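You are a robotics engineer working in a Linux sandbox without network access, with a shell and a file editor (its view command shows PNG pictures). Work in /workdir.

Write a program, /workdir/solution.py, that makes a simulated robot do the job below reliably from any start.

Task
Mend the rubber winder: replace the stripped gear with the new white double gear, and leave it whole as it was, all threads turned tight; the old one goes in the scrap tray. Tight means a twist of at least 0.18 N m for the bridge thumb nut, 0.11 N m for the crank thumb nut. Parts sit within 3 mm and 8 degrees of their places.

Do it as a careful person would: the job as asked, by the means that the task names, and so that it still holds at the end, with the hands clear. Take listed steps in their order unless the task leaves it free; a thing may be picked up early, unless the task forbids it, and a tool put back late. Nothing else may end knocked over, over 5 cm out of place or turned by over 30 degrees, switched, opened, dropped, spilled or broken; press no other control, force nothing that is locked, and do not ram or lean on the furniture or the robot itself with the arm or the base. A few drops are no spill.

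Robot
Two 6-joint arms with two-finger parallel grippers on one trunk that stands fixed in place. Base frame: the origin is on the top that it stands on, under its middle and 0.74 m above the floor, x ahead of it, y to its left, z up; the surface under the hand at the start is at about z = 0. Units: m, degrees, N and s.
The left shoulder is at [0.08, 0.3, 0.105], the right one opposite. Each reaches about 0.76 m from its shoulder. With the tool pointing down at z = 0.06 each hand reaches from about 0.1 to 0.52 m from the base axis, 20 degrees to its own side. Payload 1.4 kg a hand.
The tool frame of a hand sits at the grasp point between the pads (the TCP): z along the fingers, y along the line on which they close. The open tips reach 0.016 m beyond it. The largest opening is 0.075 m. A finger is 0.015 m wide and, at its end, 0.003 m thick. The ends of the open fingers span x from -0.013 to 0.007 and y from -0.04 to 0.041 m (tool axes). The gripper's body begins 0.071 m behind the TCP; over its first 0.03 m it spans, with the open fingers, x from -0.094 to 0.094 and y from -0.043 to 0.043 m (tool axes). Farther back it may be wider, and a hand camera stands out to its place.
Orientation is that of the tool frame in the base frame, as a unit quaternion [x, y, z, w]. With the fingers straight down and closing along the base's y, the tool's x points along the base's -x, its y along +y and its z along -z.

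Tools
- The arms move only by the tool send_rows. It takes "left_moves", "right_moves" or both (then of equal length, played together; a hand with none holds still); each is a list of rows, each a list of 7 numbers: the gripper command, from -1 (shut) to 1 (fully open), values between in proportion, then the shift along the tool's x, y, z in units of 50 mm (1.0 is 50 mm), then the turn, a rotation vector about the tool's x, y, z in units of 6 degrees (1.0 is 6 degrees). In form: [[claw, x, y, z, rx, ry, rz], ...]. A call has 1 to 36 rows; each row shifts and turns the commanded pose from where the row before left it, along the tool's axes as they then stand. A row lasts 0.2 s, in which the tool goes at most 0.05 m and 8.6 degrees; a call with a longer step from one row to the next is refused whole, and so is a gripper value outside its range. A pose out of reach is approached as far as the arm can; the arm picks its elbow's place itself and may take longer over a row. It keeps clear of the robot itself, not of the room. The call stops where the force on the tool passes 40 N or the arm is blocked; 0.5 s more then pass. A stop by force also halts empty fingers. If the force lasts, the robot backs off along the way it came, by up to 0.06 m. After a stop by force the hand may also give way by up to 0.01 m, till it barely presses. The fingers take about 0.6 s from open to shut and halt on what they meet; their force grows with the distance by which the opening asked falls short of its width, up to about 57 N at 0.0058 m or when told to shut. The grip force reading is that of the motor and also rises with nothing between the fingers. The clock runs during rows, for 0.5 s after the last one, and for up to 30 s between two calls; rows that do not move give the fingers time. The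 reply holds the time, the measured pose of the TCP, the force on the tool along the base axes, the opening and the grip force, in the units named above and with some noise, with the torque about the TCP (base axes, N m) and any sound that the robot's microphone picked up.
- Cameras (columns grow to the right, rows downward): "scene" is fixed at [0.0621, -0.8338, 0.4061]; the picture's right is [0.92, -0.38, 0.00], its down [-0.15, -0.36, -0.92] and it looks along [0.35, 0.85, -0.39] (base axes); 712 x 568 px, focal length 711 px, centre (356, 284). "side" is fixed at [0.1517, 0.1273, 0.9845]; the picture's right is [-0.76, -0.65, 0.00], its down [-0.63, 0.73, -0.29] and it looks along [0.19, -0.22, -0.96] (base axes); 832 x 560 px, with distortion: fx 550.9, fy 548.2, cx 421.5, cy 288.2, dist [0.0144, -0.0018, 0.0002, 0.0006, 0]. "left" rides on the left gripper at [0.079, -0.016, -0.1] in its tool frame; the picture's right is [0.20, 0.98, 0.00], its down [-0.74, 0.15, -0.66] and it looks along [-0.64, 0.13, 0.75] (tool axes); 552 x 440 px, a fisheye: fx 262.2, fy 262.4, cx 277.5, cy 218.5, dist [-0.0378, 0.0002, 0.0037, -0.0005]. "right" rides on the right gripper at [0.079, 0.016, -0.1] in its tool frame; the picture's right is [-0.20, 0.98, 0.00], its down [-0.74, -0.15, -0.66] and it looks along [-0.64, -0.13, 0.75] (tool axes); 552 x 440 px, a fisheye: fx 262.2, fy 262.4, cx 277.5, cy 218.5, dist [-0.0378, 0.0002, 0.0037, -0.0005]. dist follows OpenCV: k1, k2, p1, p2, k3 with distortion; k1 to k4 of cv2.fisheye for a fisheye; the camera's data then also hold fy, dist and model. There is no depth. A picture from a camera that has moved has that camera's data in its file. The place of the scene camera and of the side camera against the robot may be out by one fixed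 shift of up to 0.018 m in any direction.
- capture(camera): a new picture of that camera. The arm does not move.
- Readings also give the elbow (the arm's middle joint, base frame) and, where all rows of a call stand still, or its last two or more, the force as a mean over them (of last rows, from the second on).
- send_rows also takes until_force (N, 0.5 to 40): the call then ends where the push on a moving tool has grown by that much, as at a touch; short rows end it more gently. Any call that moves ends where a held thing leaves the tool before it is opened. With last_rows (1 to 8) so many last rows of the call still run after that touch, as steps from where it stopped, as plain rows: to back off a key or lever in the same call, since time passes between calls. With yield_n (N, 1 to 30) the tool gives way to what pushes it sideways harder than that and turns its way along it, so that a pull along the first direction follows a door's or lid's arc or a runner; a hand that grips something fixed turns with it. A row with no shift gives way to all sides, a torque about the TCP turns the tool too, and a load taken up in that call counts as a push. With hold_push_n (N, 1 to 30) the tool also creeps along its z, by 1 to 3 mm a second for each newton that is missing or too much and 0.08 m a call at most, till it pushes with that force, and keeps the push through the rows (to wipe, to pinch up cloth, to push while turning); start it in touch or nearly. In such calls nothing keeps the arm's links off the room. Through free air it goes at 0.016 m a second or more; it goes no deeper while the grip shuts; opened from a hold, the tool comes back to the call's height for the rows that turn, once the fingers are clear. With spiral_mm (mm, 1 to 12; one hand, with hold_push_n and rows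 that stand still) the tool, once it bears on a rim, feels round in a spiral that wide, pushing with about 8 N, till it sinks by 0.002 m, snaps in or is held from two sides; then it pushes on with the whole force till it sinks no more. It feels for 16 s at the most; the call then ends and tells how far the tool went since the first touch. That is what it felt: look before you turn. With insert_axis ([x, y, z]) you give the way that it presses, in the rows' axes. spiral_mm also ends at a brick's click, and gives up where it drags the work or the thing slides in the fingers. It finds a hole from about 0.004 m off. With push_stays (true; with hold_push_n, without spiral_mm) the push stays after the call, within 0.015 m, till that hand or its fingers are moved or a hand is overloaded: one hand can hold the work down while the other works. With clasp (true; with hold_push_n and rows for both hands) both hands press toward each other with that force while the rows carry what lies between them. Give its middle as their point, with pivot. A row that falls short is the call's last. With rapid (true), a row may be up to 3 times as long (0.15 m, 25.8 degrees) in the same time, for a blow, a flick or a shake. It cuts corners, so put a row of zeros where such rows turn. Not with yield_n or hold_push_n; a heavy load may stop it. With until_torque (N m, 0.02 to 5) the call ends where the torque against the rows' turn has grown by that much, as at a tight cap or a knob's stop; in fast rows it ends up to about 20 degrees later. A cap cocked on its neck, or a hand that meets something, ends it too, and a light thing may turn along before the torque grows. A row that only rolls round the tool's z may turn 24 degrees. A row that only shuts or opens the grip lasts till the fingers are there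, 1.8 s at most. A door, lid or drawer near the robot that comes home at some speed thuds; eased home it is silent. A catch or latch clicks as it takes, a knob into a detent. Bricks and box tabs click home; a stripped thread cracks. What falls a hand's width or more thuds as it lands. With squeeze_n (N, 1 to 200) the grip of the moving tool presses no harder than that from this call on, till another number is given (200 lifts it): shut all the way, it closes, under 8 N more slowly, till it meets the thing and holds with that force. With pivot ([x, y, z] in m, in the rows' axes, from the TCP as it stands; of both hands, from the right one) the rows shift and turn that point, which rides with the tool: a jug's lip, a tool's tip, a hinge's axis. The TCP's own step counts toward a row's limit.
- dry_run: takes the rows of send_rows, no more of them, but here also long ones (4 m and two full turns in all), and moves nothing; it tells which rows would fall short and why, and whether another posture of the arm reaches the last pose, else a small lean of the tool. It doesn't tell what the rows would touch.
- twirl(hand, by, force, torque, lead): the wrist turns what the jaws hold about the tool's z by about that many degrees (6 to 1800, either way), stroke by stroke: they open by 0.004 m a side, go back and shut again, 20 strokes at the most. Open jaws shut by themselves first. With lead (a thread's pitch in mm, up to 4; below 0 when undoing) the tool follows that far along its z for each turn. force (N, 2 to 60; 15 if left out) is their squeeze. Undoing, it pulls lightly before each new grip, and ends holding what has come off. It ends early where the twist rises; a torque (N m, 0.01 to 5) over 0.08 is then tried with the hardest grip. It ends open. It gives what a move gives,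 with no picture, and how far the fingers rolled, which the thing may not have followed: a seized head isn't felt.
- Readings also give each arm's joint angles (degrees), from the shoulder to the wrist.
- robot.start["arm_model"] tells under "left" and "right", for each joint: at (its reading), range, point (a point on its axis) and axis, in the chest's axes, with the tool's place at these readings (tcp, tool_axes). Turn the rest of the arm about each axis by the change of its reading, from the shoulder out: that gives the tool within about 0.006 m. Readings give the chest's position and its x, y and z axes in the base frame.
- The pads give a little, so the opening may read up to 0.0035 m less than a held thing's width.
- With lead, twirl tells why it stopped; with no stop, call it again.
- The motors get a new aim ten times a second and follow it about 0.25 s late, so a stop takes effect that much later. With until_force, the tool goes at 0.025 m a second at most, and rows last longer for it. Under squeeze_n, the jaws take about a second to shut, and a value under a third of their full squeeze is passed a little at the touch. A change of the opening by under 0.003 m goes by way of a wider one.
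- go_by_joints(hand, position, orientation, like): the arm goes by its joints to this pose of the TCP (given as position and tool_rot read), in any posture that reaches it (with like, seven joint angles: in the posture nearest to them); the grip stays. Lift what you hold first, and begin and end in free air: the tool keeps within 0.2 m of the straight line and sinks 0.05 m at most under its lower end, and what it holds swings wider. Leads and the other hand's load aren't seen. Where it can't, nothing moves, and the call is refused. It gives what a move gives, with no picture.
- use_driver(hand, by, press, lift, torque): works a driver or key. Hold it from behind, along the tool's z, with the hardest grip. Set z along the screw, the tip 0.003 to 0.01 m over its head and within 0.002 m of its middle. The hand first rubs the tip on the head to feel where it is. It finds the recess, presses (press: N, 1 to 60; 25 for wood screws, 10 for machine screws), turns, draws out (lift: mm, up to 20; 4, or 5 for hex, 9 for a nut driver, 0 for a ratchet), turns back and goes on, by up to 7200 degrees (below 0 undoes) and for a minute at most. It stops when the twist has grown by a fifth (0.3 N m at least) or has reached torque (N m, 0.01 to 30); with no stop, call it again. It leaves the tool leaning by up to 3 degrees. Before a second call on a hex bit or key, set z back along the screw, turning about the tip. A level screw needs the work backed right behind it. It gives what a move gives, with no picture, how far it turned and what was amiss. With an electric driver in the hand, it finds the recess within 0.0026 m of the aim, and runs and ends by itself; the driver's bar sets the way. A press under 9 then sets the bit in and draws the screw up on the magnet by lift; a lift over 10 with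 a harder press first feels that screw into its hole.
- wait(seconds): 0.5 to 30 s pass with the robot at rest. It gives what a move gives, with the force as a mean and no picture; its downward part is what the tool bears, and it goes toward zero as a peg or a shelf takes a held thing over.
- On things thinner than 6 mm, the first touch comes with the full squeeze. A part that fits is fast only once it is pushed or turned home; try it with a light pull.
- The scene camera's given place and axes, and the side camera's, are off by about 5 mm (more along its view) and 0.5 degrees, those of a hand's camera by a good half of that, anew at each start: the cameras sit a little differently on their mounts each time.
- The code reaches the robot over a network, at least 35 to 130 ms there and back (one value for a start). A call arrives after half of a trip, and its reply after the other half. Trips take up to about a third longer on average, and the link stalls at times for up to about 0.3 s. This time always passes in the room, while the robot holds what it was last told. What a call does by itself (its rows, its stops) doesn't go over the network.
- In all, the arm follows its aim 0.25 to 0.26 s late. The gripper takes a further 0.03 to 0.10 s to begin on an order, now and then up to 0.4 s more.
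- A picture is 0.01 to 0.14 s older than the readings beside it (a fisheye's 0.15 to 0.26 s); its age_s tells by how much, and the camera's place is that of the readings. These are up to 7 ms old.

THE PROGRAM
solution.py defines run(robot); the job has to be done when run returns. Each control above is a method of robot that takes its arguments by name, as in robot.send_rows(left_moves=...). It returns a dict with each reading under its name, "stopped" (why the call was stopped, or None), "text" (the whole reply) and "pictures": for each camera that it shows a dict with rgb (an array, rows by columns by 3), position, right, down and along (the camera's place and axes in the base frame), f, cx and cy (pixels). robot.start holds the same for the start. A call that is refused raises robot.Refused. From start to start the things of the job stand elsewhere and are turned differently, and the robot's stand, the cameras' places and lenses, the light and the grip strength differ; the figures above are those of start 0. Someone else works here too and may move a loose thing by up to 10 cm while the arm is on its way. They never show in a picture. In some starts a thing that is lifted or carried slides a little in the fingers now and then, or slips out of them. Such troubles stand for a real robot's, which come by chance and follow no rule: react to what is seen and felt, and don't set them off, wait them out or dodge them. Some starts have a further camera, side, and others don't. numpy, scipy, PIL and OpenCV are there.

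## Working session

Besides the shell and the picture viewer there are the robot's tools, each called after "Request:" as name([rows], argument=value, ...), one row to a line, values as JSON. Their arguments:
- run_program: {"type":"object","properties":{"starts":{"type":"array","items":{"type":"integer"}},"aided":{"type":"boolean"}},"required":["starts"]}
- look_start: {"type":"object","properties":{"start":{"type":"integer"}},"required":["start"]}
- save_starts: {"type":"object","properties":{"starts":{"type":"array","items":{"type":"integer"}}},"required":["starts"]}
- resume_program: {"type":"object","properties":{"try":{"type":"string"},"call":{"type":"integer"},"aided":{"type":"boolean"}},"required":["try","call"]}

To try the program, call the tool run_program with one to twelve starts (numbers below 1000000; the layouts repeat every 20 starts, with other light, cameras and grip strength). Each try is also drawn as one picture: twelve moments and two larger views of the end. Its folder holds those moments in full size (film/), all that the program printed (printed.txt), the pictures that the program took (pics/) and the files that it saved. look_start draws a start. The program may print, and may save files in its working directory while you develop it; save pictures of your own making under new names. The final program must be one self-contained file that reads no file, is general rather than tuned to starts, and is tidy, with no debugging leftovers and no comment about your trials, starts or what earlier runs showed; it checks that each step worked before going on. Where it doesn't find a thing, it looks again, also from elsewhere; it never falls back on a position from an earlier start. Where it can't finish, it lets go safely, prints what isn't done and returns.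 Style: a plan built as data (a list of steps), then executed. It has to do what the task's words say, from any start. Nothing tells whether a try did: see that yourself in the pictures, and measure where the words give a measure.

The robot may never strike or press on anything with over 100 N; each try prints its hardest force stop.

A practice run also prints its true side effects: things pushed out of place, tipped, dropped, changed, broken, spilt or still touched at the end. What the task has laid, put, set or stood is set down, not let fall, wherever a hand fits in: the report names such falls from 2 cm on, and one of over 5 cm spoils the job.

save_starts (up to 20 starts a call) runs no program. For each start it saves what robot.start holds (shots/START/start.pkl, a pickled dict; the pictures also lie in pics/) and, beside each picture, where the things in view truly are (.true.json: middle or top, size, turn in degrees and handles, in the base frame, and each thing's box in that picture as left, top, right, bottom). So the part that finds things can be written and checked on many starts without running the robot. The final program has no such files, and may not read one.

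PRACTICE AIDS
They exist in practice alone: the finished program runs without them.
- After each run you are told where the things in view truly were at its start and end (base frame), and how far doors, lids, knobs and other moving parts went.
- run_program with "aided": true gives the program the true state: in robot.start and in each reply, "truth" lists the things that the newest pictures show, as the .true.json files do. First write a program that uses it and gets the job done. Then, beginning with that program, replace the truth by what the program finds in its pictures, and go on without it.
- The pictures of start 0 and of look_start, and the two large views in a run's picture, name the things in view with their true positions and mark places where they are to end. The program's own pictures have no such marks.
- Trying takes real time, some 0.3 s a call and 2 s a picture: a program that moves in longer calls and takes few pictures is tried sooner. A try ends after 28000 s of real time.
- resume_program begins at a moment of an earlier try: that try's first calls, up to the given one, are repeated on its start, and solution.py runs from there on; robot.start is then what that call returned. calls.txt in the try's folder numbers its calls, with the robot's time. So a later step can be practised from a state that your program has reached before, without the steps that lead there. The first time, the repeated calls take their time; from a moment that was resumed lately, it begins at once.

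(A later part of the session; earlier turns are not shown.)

View /workdir/pics/c1.png

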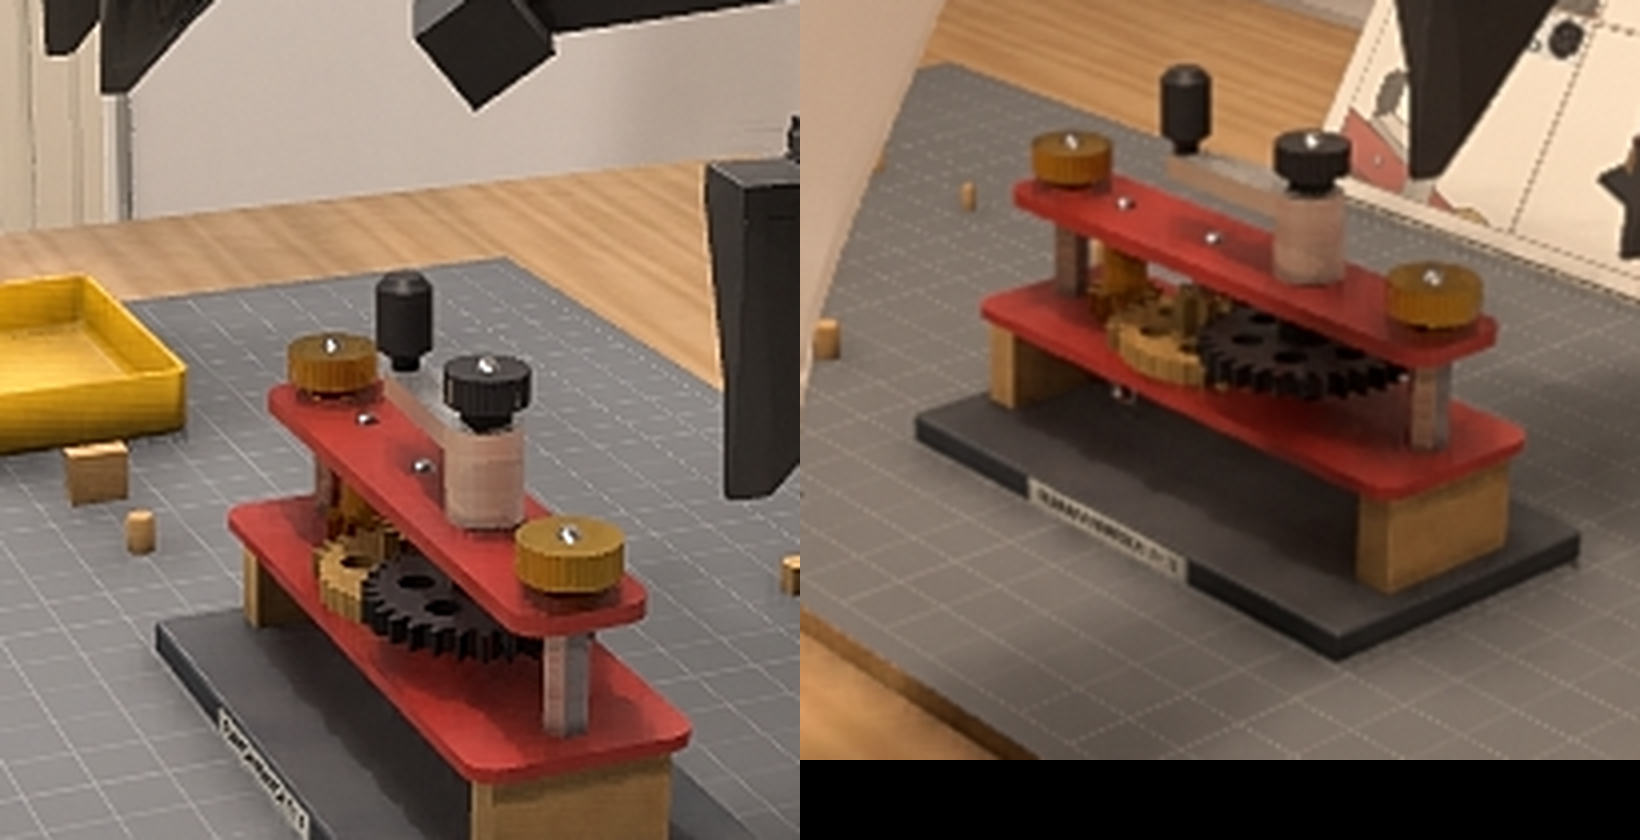

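View /workdir/pics/c2.png

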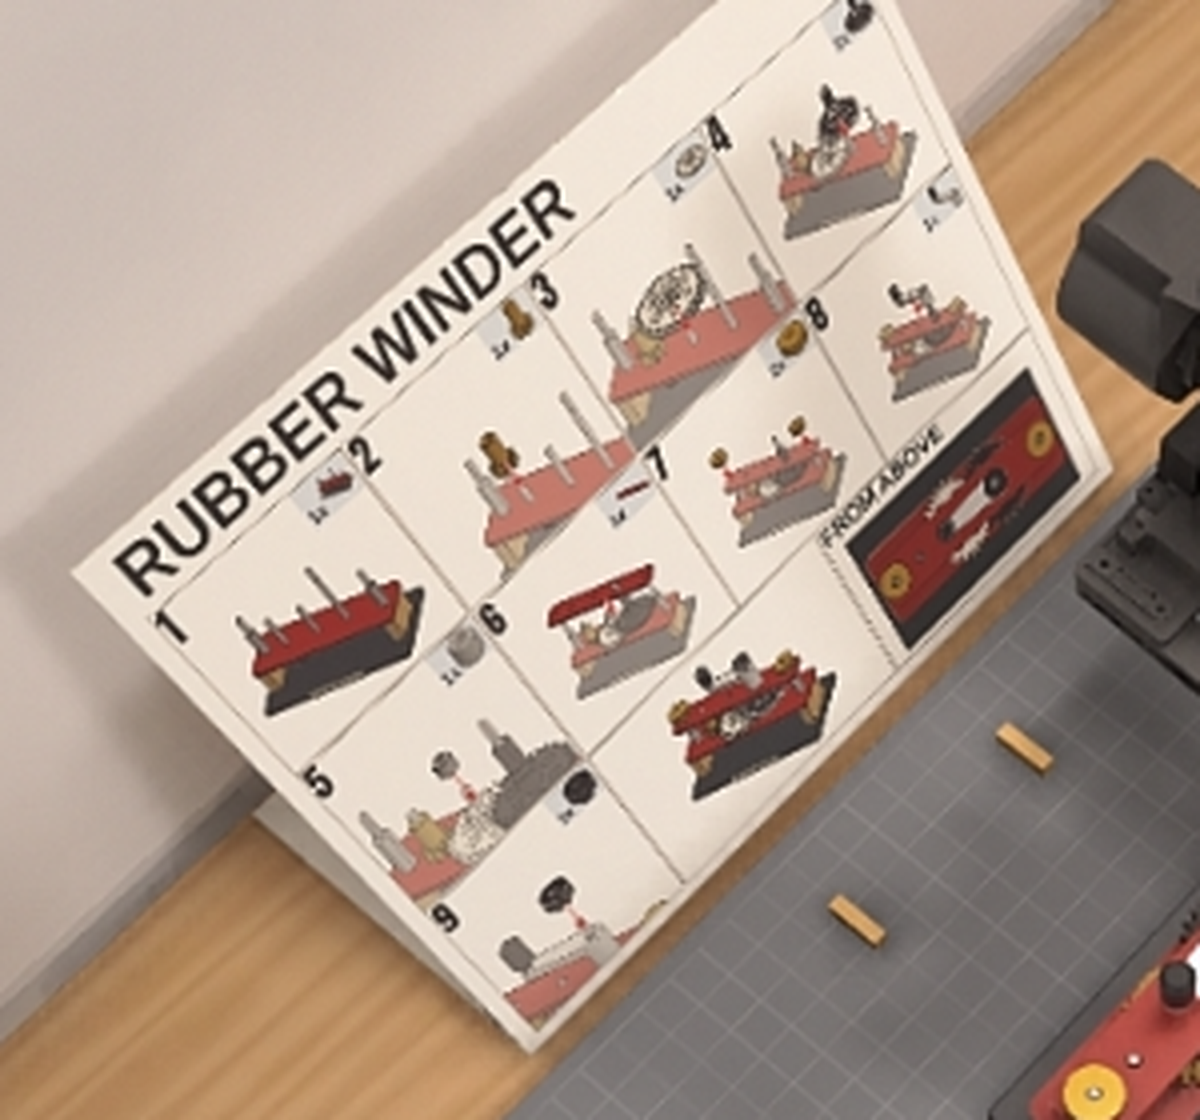

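```bash
cd /workdir; cat > solution.py <<'E'
import numpy as np, os, time, pickle
from scipy.spatial.transform import Rotation as Rot
def run(robot):
    print(os.getcwd(), [m for m in dir(robot) if not m.startswith('_')])
    print(robot.start.get('truth'))
    def show(tag,r):
        print(tag, r['t'], r['right_position'], np.round(Rot.from_quat(r['right_tool_rot']).as_rotvec(degrees=True),2), r['right_wrist_force'], r['right_joint angles'], r['stopped'], list(r.get('pictures',{})))
    t=time.time()
    r=robot.send_rows(right_moves=[[1,0,0,0,0,0,0]]); show('zero',r); print(r['text']); print(list(r))
    r=robot.send_rows(right_moves=[[1,0,0,0,0,0,0]]); show('zero',r)
    r=robot.send_rows(right_moves=[[1,0,0,-0.5,0,0,0]]*3); show('up75',r)
    r=robot.send_rows(right_moves=[[1,0,0,0,0,0,0]]*3); show('zero',r)
    r=robot.send_rows(right_moves=[[1,0.5,0,0,0,0,0]]*2); show('back50',r)
    for ax in range(3):
        for sg in (1,-1):
            for i in range(8):
                row=[1,0,0,0,0,0,0]; row[1+ax]=sg*0.02
                r=robot.send_rows(right_moves=[row]); show(f'ax{ax} {sg}',r)
    print('wall',time.time()-t); t=time.time()
    r=robot.capture(camera='right'); print(r['text']); print(list(r))
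    print('wall',time.time()-t); t=time.time()
    r=robot.dry_run(right_moves=[[1,0,8,0,0,0,0]]); print(r['text']); print(list(r))
    r=robot.wait(seconds=1); print(r['text'])
E
```

```text
(no output)
```

Request:
run_program(starts=[0], aided=true)

```text
start 0: the program ran to its end; ended at 44 s after 56 calls; force stops 0; side effects: none; picture: runs/002_start0/film.png
truly, at the start (base frame, m): pinion middle [0.355, -0.12, 0.068], turned -90.0 degrees; white double gear middle [0.273, -0.405, 0.019], turned 171.0 degrees; drive gear middle [0.355, -0.2, 0.082], turned -90.0 degrees; gear bridge middle [0.355, -0.171, 0.086], turned -90.0 degrees; crank middle [0.355, -0.174, 0.115], turned -90.0 degrees; bridge thumb nut middle [0.355, -0.094, 0.096], turned -90.0 degrees; bridge thumb nut middle [0.355, -0.248, 0.096], turned -90.0 degrees; crank thumb nut middle [0.355, -0.2, 0.123], turned -90.0 degrees; stripped gear middle [0.355, -0.16, 0.063], turned -90.0 degrees; scrap tray top [0.325, 0.16, 0.013], turned -90.0 degrees; winder frame middle [0.355, -0.17, 0.071], turned -90.0 degrees; winder board middle [0.395, -0.17, 0.014], turned -90.0 degrees; scrap tray middle [0.325, 0.16, 0.022], turned -90.0 degrees; winder leaflet middle [0.685, -0.17, 0.133], turned -90.0 degrees; ring weight middle [0.335, -0.71, 0.01], turned -90.0 degrees; ring weight middle [0.27, -0.71, 0.01], turned -90.0 degrees
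truly, at the end (base frame, m): pinion middle [0.355, -0.12, 0.068], turned -90.0 degrees; white double gear middle [0.273, -0.405, 0.019], turned 171.0 degrees; drive gear middle [0.355, -0.2, 0.082], turned -90.0 degrees; gear bridge middle [0.355, -0.171, 0.086], turned -90.0 degrees; crank middle [0.355, -0.174, 0.115], turned -90.0 degrees; bridge thumb nut middle [0.355, -0.094, 0.096], turned -90.0 degrees; bridge thumb nut middle [0.355, -0.248, 0.096], turned -90.0 degrees; crank thumb nut middle [0.355, -0.2, 0.123], turned -90.0 degrees; stripped gear middle [0.355, -0.16, 0.063], turned -90.0 degrees; scrap tray top [0.325, 0.16, 0.013], turned -90.0 degrees; winder frame middle [0.355, -0.17, 0.071], turned -90.0 degrees; scrap tray middle [0.325, 0.16, 0.022], turned -90.0 degrees; winder board middle [0.395, -0.17, 0.014], turned -90.0 degrees; winder leaflet middle [0.685, -0.17, 0.133], turned -90.0 degrees; ring weight middle [0.335, -0.71, 0.01], turned -90.0 degrees; ring weight middle [0.27, -0.71, 0.01], turned -90.0 degrees
 35.3 [0.3488, -0.2937, 0.1469] [  -0.36 -179.54   -0.72] [-0.1, 0.5, 0.8] [0.8, 14.0, 0.0, 84.0, 82.4, 89.5, 1.0] None []
ax2 1 36.1 [0.3484, -0.294, 0.1451] [  -0.54 -179.54   -0.72] [0.9, 0.9, 1.3] [0.8, 13.9, 0.0, 84.4, 82.2, 89.5, 1.0] None []
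ax2 -1 36.9 [0.3486, -0.294, 0.145] [  -0.54 -179.54   -0.72] [1.6, -0.1, 1.0] [0.8, 13.9, 0.0, 84.4, 82.1, 89.5, 1.0] None []
ax2 -1 37.6 [0.3485, -0.2939, 0.145] [  -0.36 -179.54   -0.72] [-0.2, -0.4, 0.4] [0.8, 14.0, 0.0, 84.4, 82.1, 89.5, 1.0] None []
ax2 -1 38.4 [0.3485, -0.2941, 0.145] [  -0.54 -179.54   -0.72] [-0.1, -0.5, 0.2] [0.8, 13.9, 0.0, 84.4, 82.1, 89.5, 1.0] None []
ax2 -1 39.2 [0.3484, -0.2941, 0.1451] [  -0.54 -179.54   -0.72] [0.1, 0.0, 0.8] [0.7, 14.0, 0.0, 84.4, 82.2, 89.5, 1.0] None []
ax2 -1 40.0 [0.3483, -0.2941, 0.1451] [  -0.54 -179.42   -0.72] [-0.6, 0.0, -0.1] [0.7, 14.0, 0.0, 84.4, 82.2, 89.5, 1.0] None []
ax2 -1 40.8 [0.3484, -0.2942, 0.1451] [  -0.54 -179.42   -0.72] [0.1, 0.4, -0.2] [0.7, 14.0, 0.0, 84.4, 82.2, 89.5, 1.0] None []
ax2 -1 41.5 [0.3468, -0.2941, 0.1455] [  -0.54 -179.08   -0.72] [-2.1, -0.3, -1.4] [0.7, 14.0, 0.0, 84.4, 82.6, 89.5, 1.0] None []
ax2 -1 42.3 [0.3464, -0.2941, 0.1458] [  -0.54 -178.97   -0.72] [-2.7, 0.1, -0.9] [0.8, 14.0, 0.0, 84.3, 82.7, 89.5, 1.0] None []
wall 45.44108700752258
taken
['stopped', 'text', 'taken', 'truth', 'pictures']
wall 1.3745477199554443
right hand would fall short: row 1 (row 1: joint 4 at its end (1 is at the shoulder); short by 0.197 m and 0.0 degrees; no clear posture reaches the last pose from here; it does with the tool turned by [30.0, 0.0, 0.0] degrees about the base axes)
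['stopped', 'text', 'right hand would fall short', 'truth', 'pictures']
t: 44.1
left_position: [0.3977, 0.2946, 0.1042]
left_tool_rot: [-0.002, 1.0, -0.005, -0.005]
left_wrist_force: [-0.3, -0.4, -0.3]
left_mean force: [-0.14, -0.07, 0.18]
left_wrist_torque: [-0.01, 0.01, -0.03]
left_opening: 0.0751
left_grip_force: 0.1
left_joint angles: [0.5, 25.1, 0.0, 78.6, 76.9, 89.4, 0.7]
left_elbow: [0.1941, 0.3006, 0.3438]
right_position: [0.3465, -0.2941, 0.1459]
right_tool_rot: [0.003, 1.0, 0.004, -0.009]
right_wrist_force: [-2.1, 0.0, -1.3]
right_mean force: [-2.17, 0.51, -1.49]
right_wrist_torque: [0.0, 0.0, -0.03]
right_opening: 0.0749
right_grip_force: 0.0
right_joint angles: [0.7, 14.0, 0.0, 84.3, 82.8, 89.5, 1.0]
right_elbow: [0.1418, -0.3013, 0.3609]
chest position: [0.0001, -0.0001, 0.1051]
chest axes: [[1.0, 0.0, 0.0], [0.0, 1.0, 0.0], [0.0, 0.0, 1.0]]
```

```bash
cd /workdir; ls -R runs | head -40; cut -c1-200 runs/002_start0/printed.txt | head -75; head -5 runs/002_start0/calls.txt
```

```text
runs:
002_start0

runs/002_start0:
calls.txt
film
film.png
pics
printed.txt
solution.py

runs/002_start0/film:
00_0s.png
01_6s.png
02_11s.png
03_11s.png
04_17s.png
05_22s.png
06_27s.png
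07_33s.png
08_38s.png
09_38s.png
10_44s.png
11_44s.png

runs/002_start0/pics:
000_left.json
000_left.png
000_right.json
000_right.png
000_scene.json
000_scene.png
000_side.json
000_side.png
061_right.json
061_right.png
/workdir/runs/002_start0 ['Refused', 'start']
[{'name': 'pinion', 'centre': [0.355, -0.12, 0.068], 'size': [0.023, 0.023, 0.03], 'yaw': -90.0, 'tilt': 0, 'foot_top_z': [0.053, 0.083]}, {'name': 'white double gear', 'centre': [0.273, -0.405, 0.019
zero 0.8 [0.3975, -0.2951, 0.1239] [  -0.18 -179.08   -0.72] [-0.5, 0.0, -0.1] [0.5, 25.6, 0.0, 73.5, 81.8, 89.5, 0.7] None []
t: 0.8
left_position: [0.3976, 0.2946, 0.1041]
left_tool_rot: [-0.002, 1.0, -0.005, -0.005]
left_wrist_force: [-0.1, -0.1, -0.7]
left_mean force: [0.01, -0.27, -0.23]
left_wrist_torque: [-0.01, 0.02, -0.01]
left_opening: 0.0751
left_grip_force: 0.0
left_joint angles: [0.5, 25.1, 0.0, 78.7, 76.9, 89.4, 0.7]
left_elbow: [0.1941, 0.3006, 0.3438]
right_position: [0.3975, -0.2951, 0.1239]
right_tool_rot: [0.001, 1.0, 0.004, -0.008]
right_wrist_force: [-0.5, 0.0, -0.1]
right_mean force: [0.12, -0.13, 0.15]
right_wrist_torque: [0.05, 0.04, -0.01]
right_opening: 0.0749
right_grip_force: 0.0
right_joint angles: [0.5, 25.6, 0.0, 73.5, 81.8, 89.5, 0.7]
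right_elbow: [0.1947, -0.2996, 0.3432]
right joints allow a turn about the tool's z of: [120.0, -120.0]
chest position: [0.0001, -0.0001, 0.1051]
chest axes: [[1.0, 0.0, 0.0], [0.0, 1.0, 0.0], [0.0, 0.0, 1.0]]
['stopped', 'text', 't', 'left_position', 'left_tool_rot', 'left_wrist_force', 'left_mean force', 'left_wrist_torque', 'left_opening', 'left_grip_force', 'left_joint angles', 'left_elbow', 'right_posi
zero 1.6 [0.3975, -0.2951, 0.1239] [  -0.18 -179.08   -0.72] [0.5, 0.0, 1.0] [0.5, 25.6, 0.0, 73.5, 81.8, 89.5, 0.7] None []
up75 2.6 [0.3984, -0.2949, 0.15] [  -0.36 -179.88   -0.72] [-2.5, 0.3, -1.8] [0.5, 25.8, 0.0, 67.0, 87.2, 89.5, 0.7] None []
zero 3.8 [0.3974, -0.2952, 0.1504] [  -0.36 -179.65   -0.72] [-2.9, -0.2, -0.6] [0.5, 25.8, 0.0, 67.0, 87.5, 89.5, 0.7] None []
back50 4.8 [0.345, -0.2953, 0.1489] [  -0.36 -178.05   -0.89] [0.7, -0.3, 2.1] [0.5, 14.5, 0.0, 83.1, 84.3, 89.5, 0.7] None []
ax0 1 5.5 [0.3472, -0.2955, 0.1474] [  -0.36 -178.62   -0.71] [3.3, 0.1, 1.2] [0.5, 14.5, 0.0, 83.3, 83.6, 89.5, 0.7] None []
ax0 1 6.3 [0.3472, -0.2955, 0.1474] [  -0.36 -178.62   -0.71] [2.8, 0.2, 2.3] [0.5, 14.5, 0.0, 83.3, 83.6, 89.5, 0.7] None []
ax0 1 7.1 [0.3456, -0.2955, 0.1453] [  -0.36 -178.16   -0.71] [4.3, 0.3, 0.5] [0.5, 14.5, 0.0, 83.9, 83.4, 89.5, 0.7] None []
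ax0 1 7.9 [0.3456, -0.2954, 0.145] [  -0.36 -178.16   -0.71] [2.8, -0.1, 0.9] [0.5, 14.5, 0.0, 84.0, 83.3, 89.5, 0.7] None []
ax0 1 8.7 [0.3446, -0.2953, 0.144] [  -0.36 -178.05   -0.71] [3.7, 1.1, 1.9] [0.5, 14.4, 0.0, 84.4, 83.2, 89.5, 0.7] None []
ax0 1 9.4 [0.3444, -0.2951, 0.1451] [  -0.36 -178.16   -0.71] [3.6, -0.3, 0.3] [0.6, 14.2, 0.0, 84.4, 83.2, 89.5, 0.7] None []
ax0 1 10.2 [0.3434, -0.2954, 0.1459] [  -0.36 -178.39   -0.89] [2.9, 0.6, 0.9] [0.5, 13.8, 0.0, 84.6, 83.2, 89.5, 0.7] None []
ax0 1 11.0 [0.3433, -0.2954, 0.146] [  -0.36 -178.39   -0.89] [4.0, 0.0, 2.5] [0.5, 13.8, 0.0, 84.6, 83.2, 89.5, 0.7] None []
ax0 -1 11.8 [0.3433, -0.2954, 0.146] [  -0.36 -178.39   -0.89] [3.3, 0.1, 1.8] [0.5, 13.8, 0.0, 84.6, 83.2, 89.5, 0.7] None []
ax0 -1 12.6 [0.3433, -0.2956, 0.1461] [  -0.36 -178.39   -0.89] [1.1, 0.3, 0.0] [0.5, 13.8, 0.0, 84.6, 83.2, 89.5, 0.7] None []
ax0 -1 13.4 [0.3433, -0.2956, 0.1461] [  -0.36 -178.39   -0.89] [0.9, 0.2, 0.0] [0.5, 13.8, 0.0, 84.6, 83.2, 89.5, 0.7] None []
ax0 -1 14.2 [0.3434, -0.2955, 0.1461] [  -0.36 -178.39   -0.89] [0.1, -0.2, 1.8] [0.5, 13.8, 0.0, 84.5, 83.2, 89.5, 0.7] None []
ax0 -1 14.9 [0.3435, -0.2952, 0.1462] [  -0.36 -178.39   -0.89] [-0.8, -0.3, 0.0] [0.6, 13.9, 0.0, 84.5, 83.2, 89.5, 0.7] None []
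ax0 -1 15.7 [0.3435, -0.2952, 0.1462] [  -0.36 -178.39   -0.89] [-1.6, -1.0, -2.3] [0.6, 13.9, 0.0, 84.5, 83.3, 89.5, 0.7] None []
ax0 -1 16.5 [0.3437, -0.2955, 0.1463] [  -0.36 -178.39   -0.89] [-2.3, 0.5, -1.3] [0.5, 13.9, 0.0, 84.4, 83.3, 89.5, 0.7] None []
ax0 -1 17.3 [0.3442, -0.2958, 0.1464] [  -0.36 -178.51   -0.71] [-2.9, -0.7, -1.1] [0.5, 13.9, 0.0, 84.3, 83.3, 89.5, 0.7] None []
ax1 1 18.1 [0.3441, -0.2948, 0.1467] [  -0.18 -178.51   -0.71] [-1.3, -0.2, -0.6] [0.6, 13.9, 0.0, 84.3, 83.2, 89.5, 0.7] None []
ax1 1 18.9 [0.3441, -0.2945, 0.1467] [  -0.18 -178.51   -0.71] [-2.6, -1.6, -1.3] [0.7, 13.9, 0.0, 84.3, 83.3, 89.5, 0.7] None []
ax1 1 19.6 [0.3441, -0.2944, 0.1468] [  -0.   -178.51   -0.71] [-2.0, -0.1, -1.5] [0.7, 13.9, 0.0, 84.3, 83.3, 89.5, 0.7] None []
ax1 1 20.4 [0.3444, -0.2942, 0.1467] [  -0.18 -178.51   -0.71] [-2.4, -0.8, -1.9] [0.7, 13.9, 0.0, 84.3, 83.3, 89.5, 0.8] None []
ax1 1 21.2 [0.3444, -0.2924, 0.1467] [  -0.   -178.62   -0.71] [-1.7, 0.3, -1.0] [1.1, 13.9, 0.0, 84.3, 83.3, 89.5, 1.1] None []
ax1 1 22.0 [0.3444, -0.2916, 0.1468] [  -0.18 -178.62   -0.71] [-1.2, 0.7, -1.0] [1.2, 13.9, 0.0, 84.2, 83.3, 89.5, 1.3] None []
ax1 1 22.8 [0.3451, -0.2899, 0.1472] [  -0.   -178.74   -0.71] [-2.7, 0.0, -1.4] [1.5, 13.9, 0.0, 84.1, 83.3, 89.5, 1.5] None []
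ax1 1 23.5 [0.3459, -0.2891, 0.148] [  -0.18 -178.85   -0.72] [-2.8, -0.5, -1.5] [1.6, 13.9, 0.0, 83.8, 83.3, 89.5, 1.7] None []
ax1 -1 24.3 [0.346, -0.2891, 0.1481] [  -0.18 -178.85   -0.72] [-3.0, -1.4, -1.6] [1.6, 13.9, 0.0, 83.8, 83.3, 89.5, 1.7] None []
ax1 -1 25.1 [0.346, -0.2894, 0.1481] [  -0.36 -178.85   -0.72] [-2.3, -0.1, -1.6] [1.5, 13.9, 0.0, 83.8, 83.3, 89.5, 1.7] None []
ax1 -1 25.9 [0.3458, -0.2896, 0.1485] [  -0.54 -178.97   -0.72] [-1.9, 0.5, -0.9] [1.4, 13.9, 0.0, 83.8, 83.3, 89.5, 1.7] None []
ax1 -1 26.7 [0.3461, -0.2906, 0.1485] [  -0.72 -178.97   -0.72] [-1.9, -0.2, -1.1] [1.3, 13.9, 0.0, 83.8, 83.3, 89.5, 1.7] None []
ax1 -1 27.4 [0.3462, -0.2907, 0.1485] [  -0.54 -178.97   -0.72] [-1.8, 0.6, 0.2] [1.3, 13.9, 0.0, 83.8, 83.3, 89.5, 1.6] None []
ax1 -1 28.2 [0.3462, -0.2917, 0.1482] [  -0.54 -178.97   -0.72] [-2.5, 1.3, -1.3] [1.1, 13.9, 0.0, 83.8, 83.3, 89.5, 1.5] None []
ax1 -1 29.0 [0.3461, -0.2927, 0.1483] [  -0.54 -178.97   -0.72] [-1.5, 0.7, -1.3] [1.0, 13.9, 0.0, 83.8, 83.3, 89.5, 1.3] None []
ax1 -1 29.8 [0.3464, -0.2935, 0.1485] [  -0.54 -178.97   -0.72] [-1.7, -0.6, -0.9] [0.8, 13.9, 0.0, 83.8, 83.3, 89.5, 1.1] None []
ax2 1 30.6 [0.3464, -0.2935, 0.1485] [  -0.54 -178.97   -0.72] [-1.0, 1.0, 0.0] [0.8, 13.9, 0.0, 83.7, 83.3, 89.5, 1.1] None []
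ax2 1 31.4 [0.3465, -0.2936, 0.1485] [  -0.54 -178.97   -0.72] [-1.1, 0.0, -0.8] [0.8, 14.0, 0.0, 83.7, 83.3, 89.5, 1.1] None []
ax2 1 32.2 [0.3469, -0.2936, 0.1484] [  -0.54 -179.08   -0.72] [-0.4, 0.4, -0.2] [0.8, 13.9, 0.0, 83.8, 83.2, 89.5, 1.1] None []
ax2 1 33.0 [0.3472, -0.2938, 0.1483] [  -0.54 -179.2    -0.72] [0.0, 0.6, 0.2] [0.8, 13.9, 0.0, 83.8, 83.1, 89.5, 1.1] None []
ax2 1 33.7 [0.3479, -0.2937, 0.1479] [  -0.54 -179.42   -0.72] [0.4, 0.1, 1.5] [0.8, 13.9, 0.0, 83.8, 82.9, 89.5, 1.1] None []
ax2 1 34.5 [0.3483, -0.2937, 0.1471] [  -0.54 -179.54   -0.72] [0.3, 0.6, 2.3] [0.8, 13.9, 0.0, 84.0, 82.6, 89.5, 1.0] None []
ax2 1 35.3 [0.3488, -0.2937, 0.1469] [  -0.36 -179.54   -0.72] [-0.1, 0.5, 0.8] [0.8, 14.0, 0.0, 84.0, 82.4, 89.5, 1.0] None []
ax2 1 36.1 [0.3484, -0.294, 0.1451] [  -0.54 -179.54   -0.72] [0.9, 0.9, 1.3] [0.8, 13.9, 0.0, 84.4, 82.2, 89.5, 1.0] None []
ax2 -1 36.9 [0.3486, -0.294, 0.145] [  -0.54 -179.54   -0.72] [1.6, -0.1, 1.0] [0.8, 13.9, 0.0, 84.4, 82.1, 89.5, 1.0] None []
ax2 -1 37.6 [0.3485, -0.2939, 0.145] [  -0.36 -179.54   -0.72] [-0.2, -0.4, 0.4] [0.8, 14.0, 0.0, 84.4, 82.1, 89.5, 1.0] None []
ax2 -1 38.4 [0.3485, -0.2941, 0.145] [  -0.54 -179.54   -0.72] [-0.1, -0.5, 0.2] [0.8, 13.9, 0.0, 84.4, 82.1, 89.5, 1.0] None []
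ax2 -1 39.2 [0.3484, -0.2941, 0.1451] [  -0.54 -179.54   -0.72] [0.1, 0.0, 0.8] [0.7, 14.0, 0.0, 84.4, 82.2, 89.5, 1.0] None []
ax2 -1 40.0 [0.3483, -0.2941, 0.1451] [  -0.54 -179.42   -0.72] [-0.6, 0.0, -0.1] [0.7, 14.0, 0.0, 84.4, 82.2, 89.5, 1.0] None []
1 0.8 s send_rows
2 1.6 s send_rows
3 2.6 s send_rows
4 3.8 s send_rows
5 4.8 s send_rows
```

```bash
mkdir -p /workdir/dev; cd /workdir; cat > dev/kin.py <<'E'
import numpy as np
from scipy.spatial.transform import Rotation as Rot
J6=[0,1,3,4,5,6]
def rotvec(v): return Rot.from_rotvec(v).as_matrix()
def logrot(R): return Rot.from_matrix(R).as_rotvec()
def T(R,p):
    M=np.eye(4); M[:3,:3]=R; M[:3,3]=p; return M
def inv(M): return T(M[:3,:3].T,-M[:3,:3].T@M[:3,3])
DOWN=np.diag([-1.,1,-1])
class Kin:
    def __init__(s,start,hand):
        m=start['arm_model'][hand]; c=np.array([0,0,0.105])
        s.q0=np.radians(np.array(m['at'])[J6]); s.lim=np.radians(np.array(m['range'])[J6])
        s.pt=np.array(m['point'])[J6]+c; a=np.array(m['axis'],float)[J6]; s.ax=a/np.linalg.norm(a,axis=1)[:,None]
        s.T0=T(Rot.from_matrix(np.array(m['tool_axes']).T).as_matrix(),np.array(m['tcp'])+c)
    def fk(s,q,jac=False):
        M=np.eye(4); A=[];P=[]
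        for i in range(6):
            A.append(M[:3,:3]@s.ax[i]); P.append(M[:3,:3]@s.pt[i]+M[:3,3])
            R=rotvec(s.ax[i]*(q[i]-s.q0[i])); M=M@T(R,s.pt[i]-R@s.pt[i])
        M=M@s.T0
        if not jac: return M
        A=np.array(A);P=np.array(P)
        return M,np.vstack([np.cross(A,M[:3,3]-P).T,A.T])
    def ik(s,G,q=None):
        q=(s.q0 if q is None else q).copy()
        for _ in range(60):
            M,J=s.fk(q,True)
            e=np.r_[G[:3,3]-M[:3,3],logrot(G[:3,:3]@M[:3,:3].T)]
            if np.abs(e).max()<1e-6: return q
            d=np.linalg.solve(J.T@J+1e-6*np.eye(6),J.T@e); q+=d*min(1,0.4/np.abs(d).max())
        return None
    def margin(s,G):
        q=s.ik(G)
        if q is None: return -99
        return np.degrees(np.minimum(q-s.lim[:,0],s.lim[:,1]-q).min())
def pose(p,yaw=0,lean=0,toward=0):
    """yaw about base z; fingers lean by `lean` toward base direction `toward`"""
    t=np.radians(toward)
    return T(rotvec(np.radians(lean)*np.array([np.sin(t),-np.cos(t),0]))@rotvec([0,0,np.radians(yaw)])@DOWN,np.array(p,float))
E
python3 -c "
import sys; sys.path.insert(0,'dev')
from kin import *
import pickle
d=pickle.load(open('shots/0/start.pkl','rb'))
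k=Kin(d,'right')
print(k.fk(np.radians([0.7, 14.0, 84.3, 82.8, 89.5, 1.0])))
print(pose([0,0,0],0,20,0))
print('min lean for q5<=87')
for z in [0.02,0.06,0.08,0.1,0.11,0.12,0.13,0.14,0.15,0.16,0.18,0.2,0.22,0.25]:
    row=[]
    for r in [0.12,0.15,0.2,0.25,0.28,0.31,0.33,0.36,0.39,0.42,0.45,0.5,0.55,0.62]:
        for l in range(-10,80):
            if k.margin(pose([0.06+r,-0.3,z],0,l,0))>1: break
        row.append(l)
    print(z,row)
"
```

```text
[[-0.99979845  0.00548998 -0.01931107  0.34629649]
 [ 0.00532552  0.9999492   0.00855739 -0.29430388]
 [ 0.01935707  0.00845282 -0.9997769   0.14578162]
 [ 0.          0.          0.          1.        ]]
[[-0.93969262  0.          0.34202014  0.        ]
 [ 0.          1.          0.          0.        ]
 [-0.34202014  0.         -0.93969262  0.        ]
 [ 0.          0.          0.          1.        ]]
min lean for q5<=87
0.02 [-10, -10, -10, -10, -10, -10, -10, -10, -10, -8, -2, 8, 20, 36]
0.06 [-10, -10, -10, -10, -10, -10, -10, -10, -8, -3, 2, 12, 23, 38]
0.08 [-10, -10, -10, -10, -10, -10, -10, -9, -5, -1, 4, 14, 25, 40]
0.1 [-10, -10, -10, -10, -10, -10, -10, -6, -2, 2, 7, 16, 27, 42]
0.11 [-10, -10, -10, -10, -10, -10, -8, -4, -1, 4, 8, 17, 28, 43]
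0.12 [-10, -10, -10, -10, -10, -8, -6, -3, 1, 5, 9, 18, 29, 44]
0.13 [-10, -10, -10, -10, -9, -6, -4, -1, 3, 7, 11, 20, 30, 45]
0.14 [-7, -10, -10, -8, -6, -4, -2, 1, 4, 8, 12, 21, 32, 46]
0.15 [-2, -6, -7, -6, -4, -2, 0, 3, 6, 10, 14, 22, 33, 47]
0.16 [3, -2, -4, -3, -2, 0, 2, 4, 8, 11, 15, 24, 34, 48]
0.18 [12, 6, 2, 2, 3, 4, 6, 8, 11, 14, 18, 27, 37, 50]
0.2 [19, 13, 8, 7, 8, 9, 10, 12, 15, 18, 22, 30, 39, 53]
0.22 [25, 19, 14, 12, 12, 13, 14, 16, 18, 21, 25, 33, 42, 56]
0.25 [33, 28, 22, 19, 19, 19, 20, 22, 24, 27, 30, 38, 47, 60]
```

```bash
cd /workdir; cat > dev/mot.py <<'E'
import numpy as np, pickle
from kin import *
class Arm:
    def __init__(s,robot,hand):
        s.r=robot; s.h=hand; s.k=Kin(robot.start,hand); s.take(robot.start); s.cmd=s.M.copy(); s.claw=1.0; s.shots=[]
    def take(s,r):
        s.last=r; h=s.h
        s.M=T(Rot.from_quat(r[h+'_tool_rot']).as_matrix(),np.array(r[h+'_position']))
        s.q=np.radians(np.array(r[h+'_joint angles'])[J6]); s.F=np.array(r.get(h+'_mean force',r[h+'_wrist_force'])); s.Tq=np.array(r[h+'_wrist_torque']); s.open=r[h+'_opening']
    def rows(s,poses):
        out=[];c=s.cmd
        for G in poses:
            D=inv(c)@G; out.append([s.claw,*(D[:3,3]/0.05),*(np.degrees(logrot(D[:3,:3]))/6)]); c=G
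        return [[float(x) for x in r] for r in out]
    def send(s,poses,**kw):
        for i in range(0,len(poses),36):
            r=s.r.send_rows(**{s.h+'_moves':s.rows(poses[i:i+36])},**kw); s.cmd=poses[i:i+36][-1]; s.take(r)
            if r['stopped']: print('STOP',r['stopped']); break
        return r
    def line(s,A,B,step=0.03,ang=7):
        w=logrot(B[:3,:3]@A[:3,:3].T); d=B[:3,3]-A[:3,3]
        n=int(max(1,np.ceil(np.linalg.norm(d)/step),np.ceil(np.degrees(np.linalg.norm(w))/ang)))
        return [T(rotvec(w*i/n)@A[:3,:3],A[:3,3]+d*i/n) for i in range(1,n+1)]
    def go(s,*Gs,step=0.03,hold=2,**kw):
        P=[];A=s.cmd
        for G in Gs: P+=s.line(A,G,step); A=G
        m=min(s.k.margin(p) for p in P)
        if m<0.3: print('margin!',m)
        return s.send(P+[A]*hold,**kw)
    def snap(s,tag='',cam=None):
        p=s.r.capture(camera=cam or s.h)['pictures'][cam or s.h]
        s.shots.append(dict(tag=tag,pic=p,M=s.M,q=s.q,cmd=s.cmd,F=s.F,Tq=s.Tq,open=s.open,hand=s.h)); return p
E
cat > dev/views1.py <<'E'
from kin import *
V=[([0.40,-0.25,0.19],0,14,0),
([0.42,-0.17,0.19],0,20,0),
([0.36,-0.17,0.19],0,14,15),
([0.30,-0.17,0.17],0,15,15),
([0.30,-0.17,0.10],0,35,0),
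([0.29,-0.17,0.05],0,35,0),
([0.28,-0.17,0.05],0,5,0),
([0.28,-0.17,0.19],0,15,15),
([0.355,-0.17,0.19],60,14,20),
([0.355,-0.17,0.19],100,14,20),
([0.355,-0.30,0.19],90,14,0),
([0.355,-0.31,0.09],90,5,0),
([0.355,-0.34,0.05],90,0,0),
([0.355,-0.34,0.19],45,14,0),
([0.355,-0.17,0.19],-10,14,20),
([0.355,-0.17,0.19],-60,14,20),
([0.355,-0.17,0.19],-85,14,20),
([0.50,-0.20,0.20],0,35,10),
([0.52,-0.17,0.08],0,15,15),
([0.52,-0.17,0.22],0,36,15),
([0.36,-0.02,0.20],0,24,45),
([0.35,0.02,0.09],0,14,45),
([0.44,0.03,0.10],0,24,45),
([0.35,-0.02,0.20],30,26,45),
([0.33,-0.17,0.20],0,16,25),
([0.33,-0.36,0.19],0,12,0),
([0.33,-0.36,0.07],0,0,0),
([0.28,-0.405,0.06],0,0,0),
([0.28,-0.405,0.12],0,0,0),
]
E
cat > solution.py <<'E'
import sys; sys.path.insert(0,'/workdir/dev')
from mot import *
from views1 import V
def run(robot):
    a=Arm(robot,'right')
    a.go(pose([0.40,-0.295,0.19],0,16,0))
    for i,v in enumerate(V):
        a.go(pose(*v)); print(i,np.round(a.M[:3,3],4),np.round(np.degrees(a.q),1)); a.snap(str(i))
    pickle.dump(a.shots,open('shots.pkl','wb'))
E
python3 -c "
import sys; sys.path.insert(0,'dev')
from mot import *
from views1 import V
d=pickle.load(open('shots/0/start.pkl','rb'))
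a=Arm.__new__(Arm); k=Kin(d,'right'); A=pose([0.40,-0.295,0.19],0,16,0)
for i,v in enumerate(V):
    B=pose(*v); print(i,round(min(k.margin(p) for p in a.line(A,B)),1), end='; '); A=B
"
```

```text
0 8.7; 1 10.4; 2 9.9; 3 12.5; 4 26.9; 5 34.9; 6 33.6; 7 11.2; 8 10.7; 9 11.0; 10 12.6; 11 16.1; 12 27.6; 13 11.6; 14 9.8; 15 10.8; 16 13.2; 17 14.7; 18 19.6; 19 21.3; 20 17.9; 21 20.6; 22 27.7; 23 20.0; 24 10.9; 25 8.5; 26 12.5; 27 25.2; 28 13.7; 
```

```bash
cd /workdir; sed -i 's/^(\[0.28,-0.17,0.05\],0,5,0),/([0.27,-0.17,0.09],0,10,0),/' dev/views1.py
```

```text
(no output)
```

Request:
run_program(starts=[0])

```text
start 0: the program ran to its end; ended at 62 s after 59 calls; force stops 0; side effects: none; picture: runs/003_start0/film.png
truly, at the start (base frame, m): pinion middle [0.355, -0.12, 0.068], turned -90.0 degrees; white double gear middle [0.273, -0.405, 0.019], turned 171.0 degrees; drive gear middle [0.355, -0.2, 0.082], turned -90.0 degrees; gear bridge middle [0.355, -0.171, 0.086], turned -90.0 degrees; crank middle [0.355, -0.174, 0.115], turned -90.0 degrees; bridge thumb nut middle [0.355, -0.094, 0.096], turned -90.0 degrees; bridge thumb nut middle [0.355, -0.248, 0.096], turned -90.0 degrees; crank thumb nut middle [0.355, -0.2, 0.123], turned -90.0 degrees; stripped gear middle [0.355, -0.16, 0.063], turned -90.0 degrees; scrap tray top [0.325, 0.16, 0.013], turned -90.0 degrees; winder frame middle [0.355, -0.17, 0.071], turned -90.0 degrees; winder board middle [0.395, -0.17, 0.014], turned -90.0 degrees; scrap tray middle [0.325, 0.16, 0.022], turned -90.0 degrees; winder leaflet middle [0.685, -0.17, 0.133], turned -90.0 degrees; ring weight middle [0.335, -0.71, 0.01], turned -90.0 degrees; ring weight middle [0.27, -0.71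, 0.01], turned -90.0 degrees
truly, at the end (base frame, m): pinion middle [0.355, -0.12, 0.068], turned -90.0 degrees; white double gear middle [0.273, -0.405, 0.019], turned 171.0 degrees; drive gear middle [0.355, -0.2, 0.082], turned -90.0 degrees; gear bridge middle [0.355, -0.171, 0.086], turned -90.0 degrees; crank middle [0.355, -0.174, 0.115], turned -90.0 degrees; bridge thumb nut middle [0.355, -0.094, 0.096], turned -90.0 degrees; bridge thumb nut middle [0.355, -0.248, 0.096], turned -90.0 degrees; crank thumb nut middle [0.355, -0.2, 0.123], turned -90.0 degrees; stripped gear middle [0.355, -0.16, 0.063], turned -90.0 degrees; scrap tray top [0.325, 0.16, 0.013], turned -90.0 degrees; scrap tray middle [0.325, 0.16, 0.022], turned -90.0 degrees; winder frame middle [0.355, -0.17, 0.071], turned -90.0 degrees; winder board middle [0.395, -0.17, 0.014], turned -90.0 degrees; ring weight middle [0.27, -0.71, 0.01], turned -90.0 degrees; ring weight middle [0.335, -0.71, 0.01], turned -90.0 degrees; bare wing panel middle [0.139, -0.695, 0.014], turned 90.0 degrees
0 [ 0.398  -0.2484  0.1912] [ 8.4 13.9 72.9 78.9 91.5  7.8]
1 [ 0.413  -0.1723  0.193 ] [20.5 17.7 67.9 76.2 96.3 18.8]
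2 [ 0.366  -0.1715  0.1915] [21.1 11.  76.5 78.3 92.  20.8]
3 [ 0.3024 -0.1716  0.1691] [25.5 -2.8 96.5 72.5 92.4 25.1]
4 [ 0.3004 -0.1692  0.1008] [ 35.4 -17.7 127.9  41.  108.7  30.1]
5 [ 0.2924 -0.1692  0.0541] [ 36.7 -17.6 139.   29.2 109.5  31.3]
6 [ 0.2708 -0.1713  0.0878] [ 29.9  -4.9 116.8  59.2  95.3  29.7]
7 [ 0.2818 -0.1685  0.1837] [28.6 -5.9 95.9 76.2 93.9 28. ]
8 [ 0.3517 -0.1721  0.1892] [ 29.    7.1  82.1  77.   92.4 -30.9]
9 [ 0.3561 -0.1701  0.187 ] [ 32.1   3.7  87.6  76.   92.4 -67.5]
10 [ 0.3567 -0.3027  0.1897] [  9.3  -4.7  95.8  75.6  92.5 -80.8]
11 [ 0.3571 -0.3109  0.0953] [  7.    1.3 110.4  62.9  91.1 -83.1]
12 [ 0.3571 -0.3416  0.0562] [  0.7   7.  113.1  59.2  90.3 -89.2]
13 [ 0.3592 -0.3395  0.1825] [ -1.8   1.8  89.4  75.7  89.1 -47.7]
14 [ 0.3483 -0.1719  0.1891] [19.8  7.1 81.7 77.8 89.4 29.2]
15 [ 0.3539 -0.1686  0.1877] [16.2  2.  89.2 75.7 89.4 75.4]
16 [ 0.355  -0.1699  0.1876] [ 15.7  -2.2  94.5  74.6  89.2 100. ]
17 [ 0.4907 -0.2002  0.2003] [12.5 17.4 71.1 57.3 91.7 12.3]
18 [ 0.5201 -0.1728  0.0811] [14.3 44.1 53.  67.5 90.4 14.3]
19 [ 0.5172 -0.1717  0.2047] [14.3 27.4 55.7 63.4 90.  14.3]
20 [ 0.3654 -0.0191  0.1948] [37.9 19.3 67.6 69.3 87.7 38.1]
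21 [0.3491 0.0157 0.0983] [43.1 28.3 75.2 61.9 89.1 43. ]
22 [0.434  0.0251 0.1039] [37.  37.3 61.5 57.8 87.4 37.9]
23 [ 0.3532 -0.0136  0.197 ] [42.2 17.8 68.7 67.2 88.2 13.2]
24 [ 0.3347 -0.1658  0.1983] [22.6  3.  84.3 76.1 89.3 22. ]
25 [ 0.3291 -0.3615  0.1924] [-12.2   0.1  88.1  78.7  88.1 -11.7]
26 [ 0.3276 -0.3607  0.0727] [-11.2  10.5 105.   63.9  89.5 -11.5]
27 [ 0.2815 -0.4023  0.0588] [-21.3   5.7 114.   61.3  89.7 -21. ]
28 [ 0.2801 -0.4013  0.1154] [-21.2   3.2 103.6  74.   89.7 -21. ]
```

```bash
cd /workdir; cat > dev/mont.py <<'E'
import sys,pickle,cv2,numpy as np
def montage(ims,cols,path,labels=None,scale=1):
    h,w=ims[0].shape[:2]; rows=-(-len(ims)//cols); W=np.zeros((rows*h,cols*w,3),np.uint8)
    for i,im in enumerate(ims):
        im=np.ascontiguousarray(im)
        if labels: cv2.putText(im,str(labels[i]),(4,16),0,0.55,(0,255,0),1,cv2.LINE_AA)
        W[i//cols*h:i//cols*h+h,i%cols*w:i%cols*w+w]=im
    if scale!=1: W=cv2.resize(W,None,fx=scale,fy=scale,interpolation=cv2.INTER_AREA if scale<1 else cv2.INTER_CUBIC)
    cv2.imwrite(path,W[...,::-1])
E
python3 -c "
import sys; sys.path.insert(0,'dev')
from mont import *
S=pickle.load(open('runs/003_start0/shots.pkl','rb'))
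I=[1,2,3,4,5,6,8,9,11,12,15,16]
montage([S[i]['pic']['rgb'][::-1,::-1][90:].copy() for i in I],3,'pics/m1.png',I)
I=[17,18,19,20,21,22,26,27,28]
montage([S[i]['pic']['rgb'][::-1,::-1].copy() for i in I],3,'pics/m2.png',I)
"
```

```text
(no output)
```

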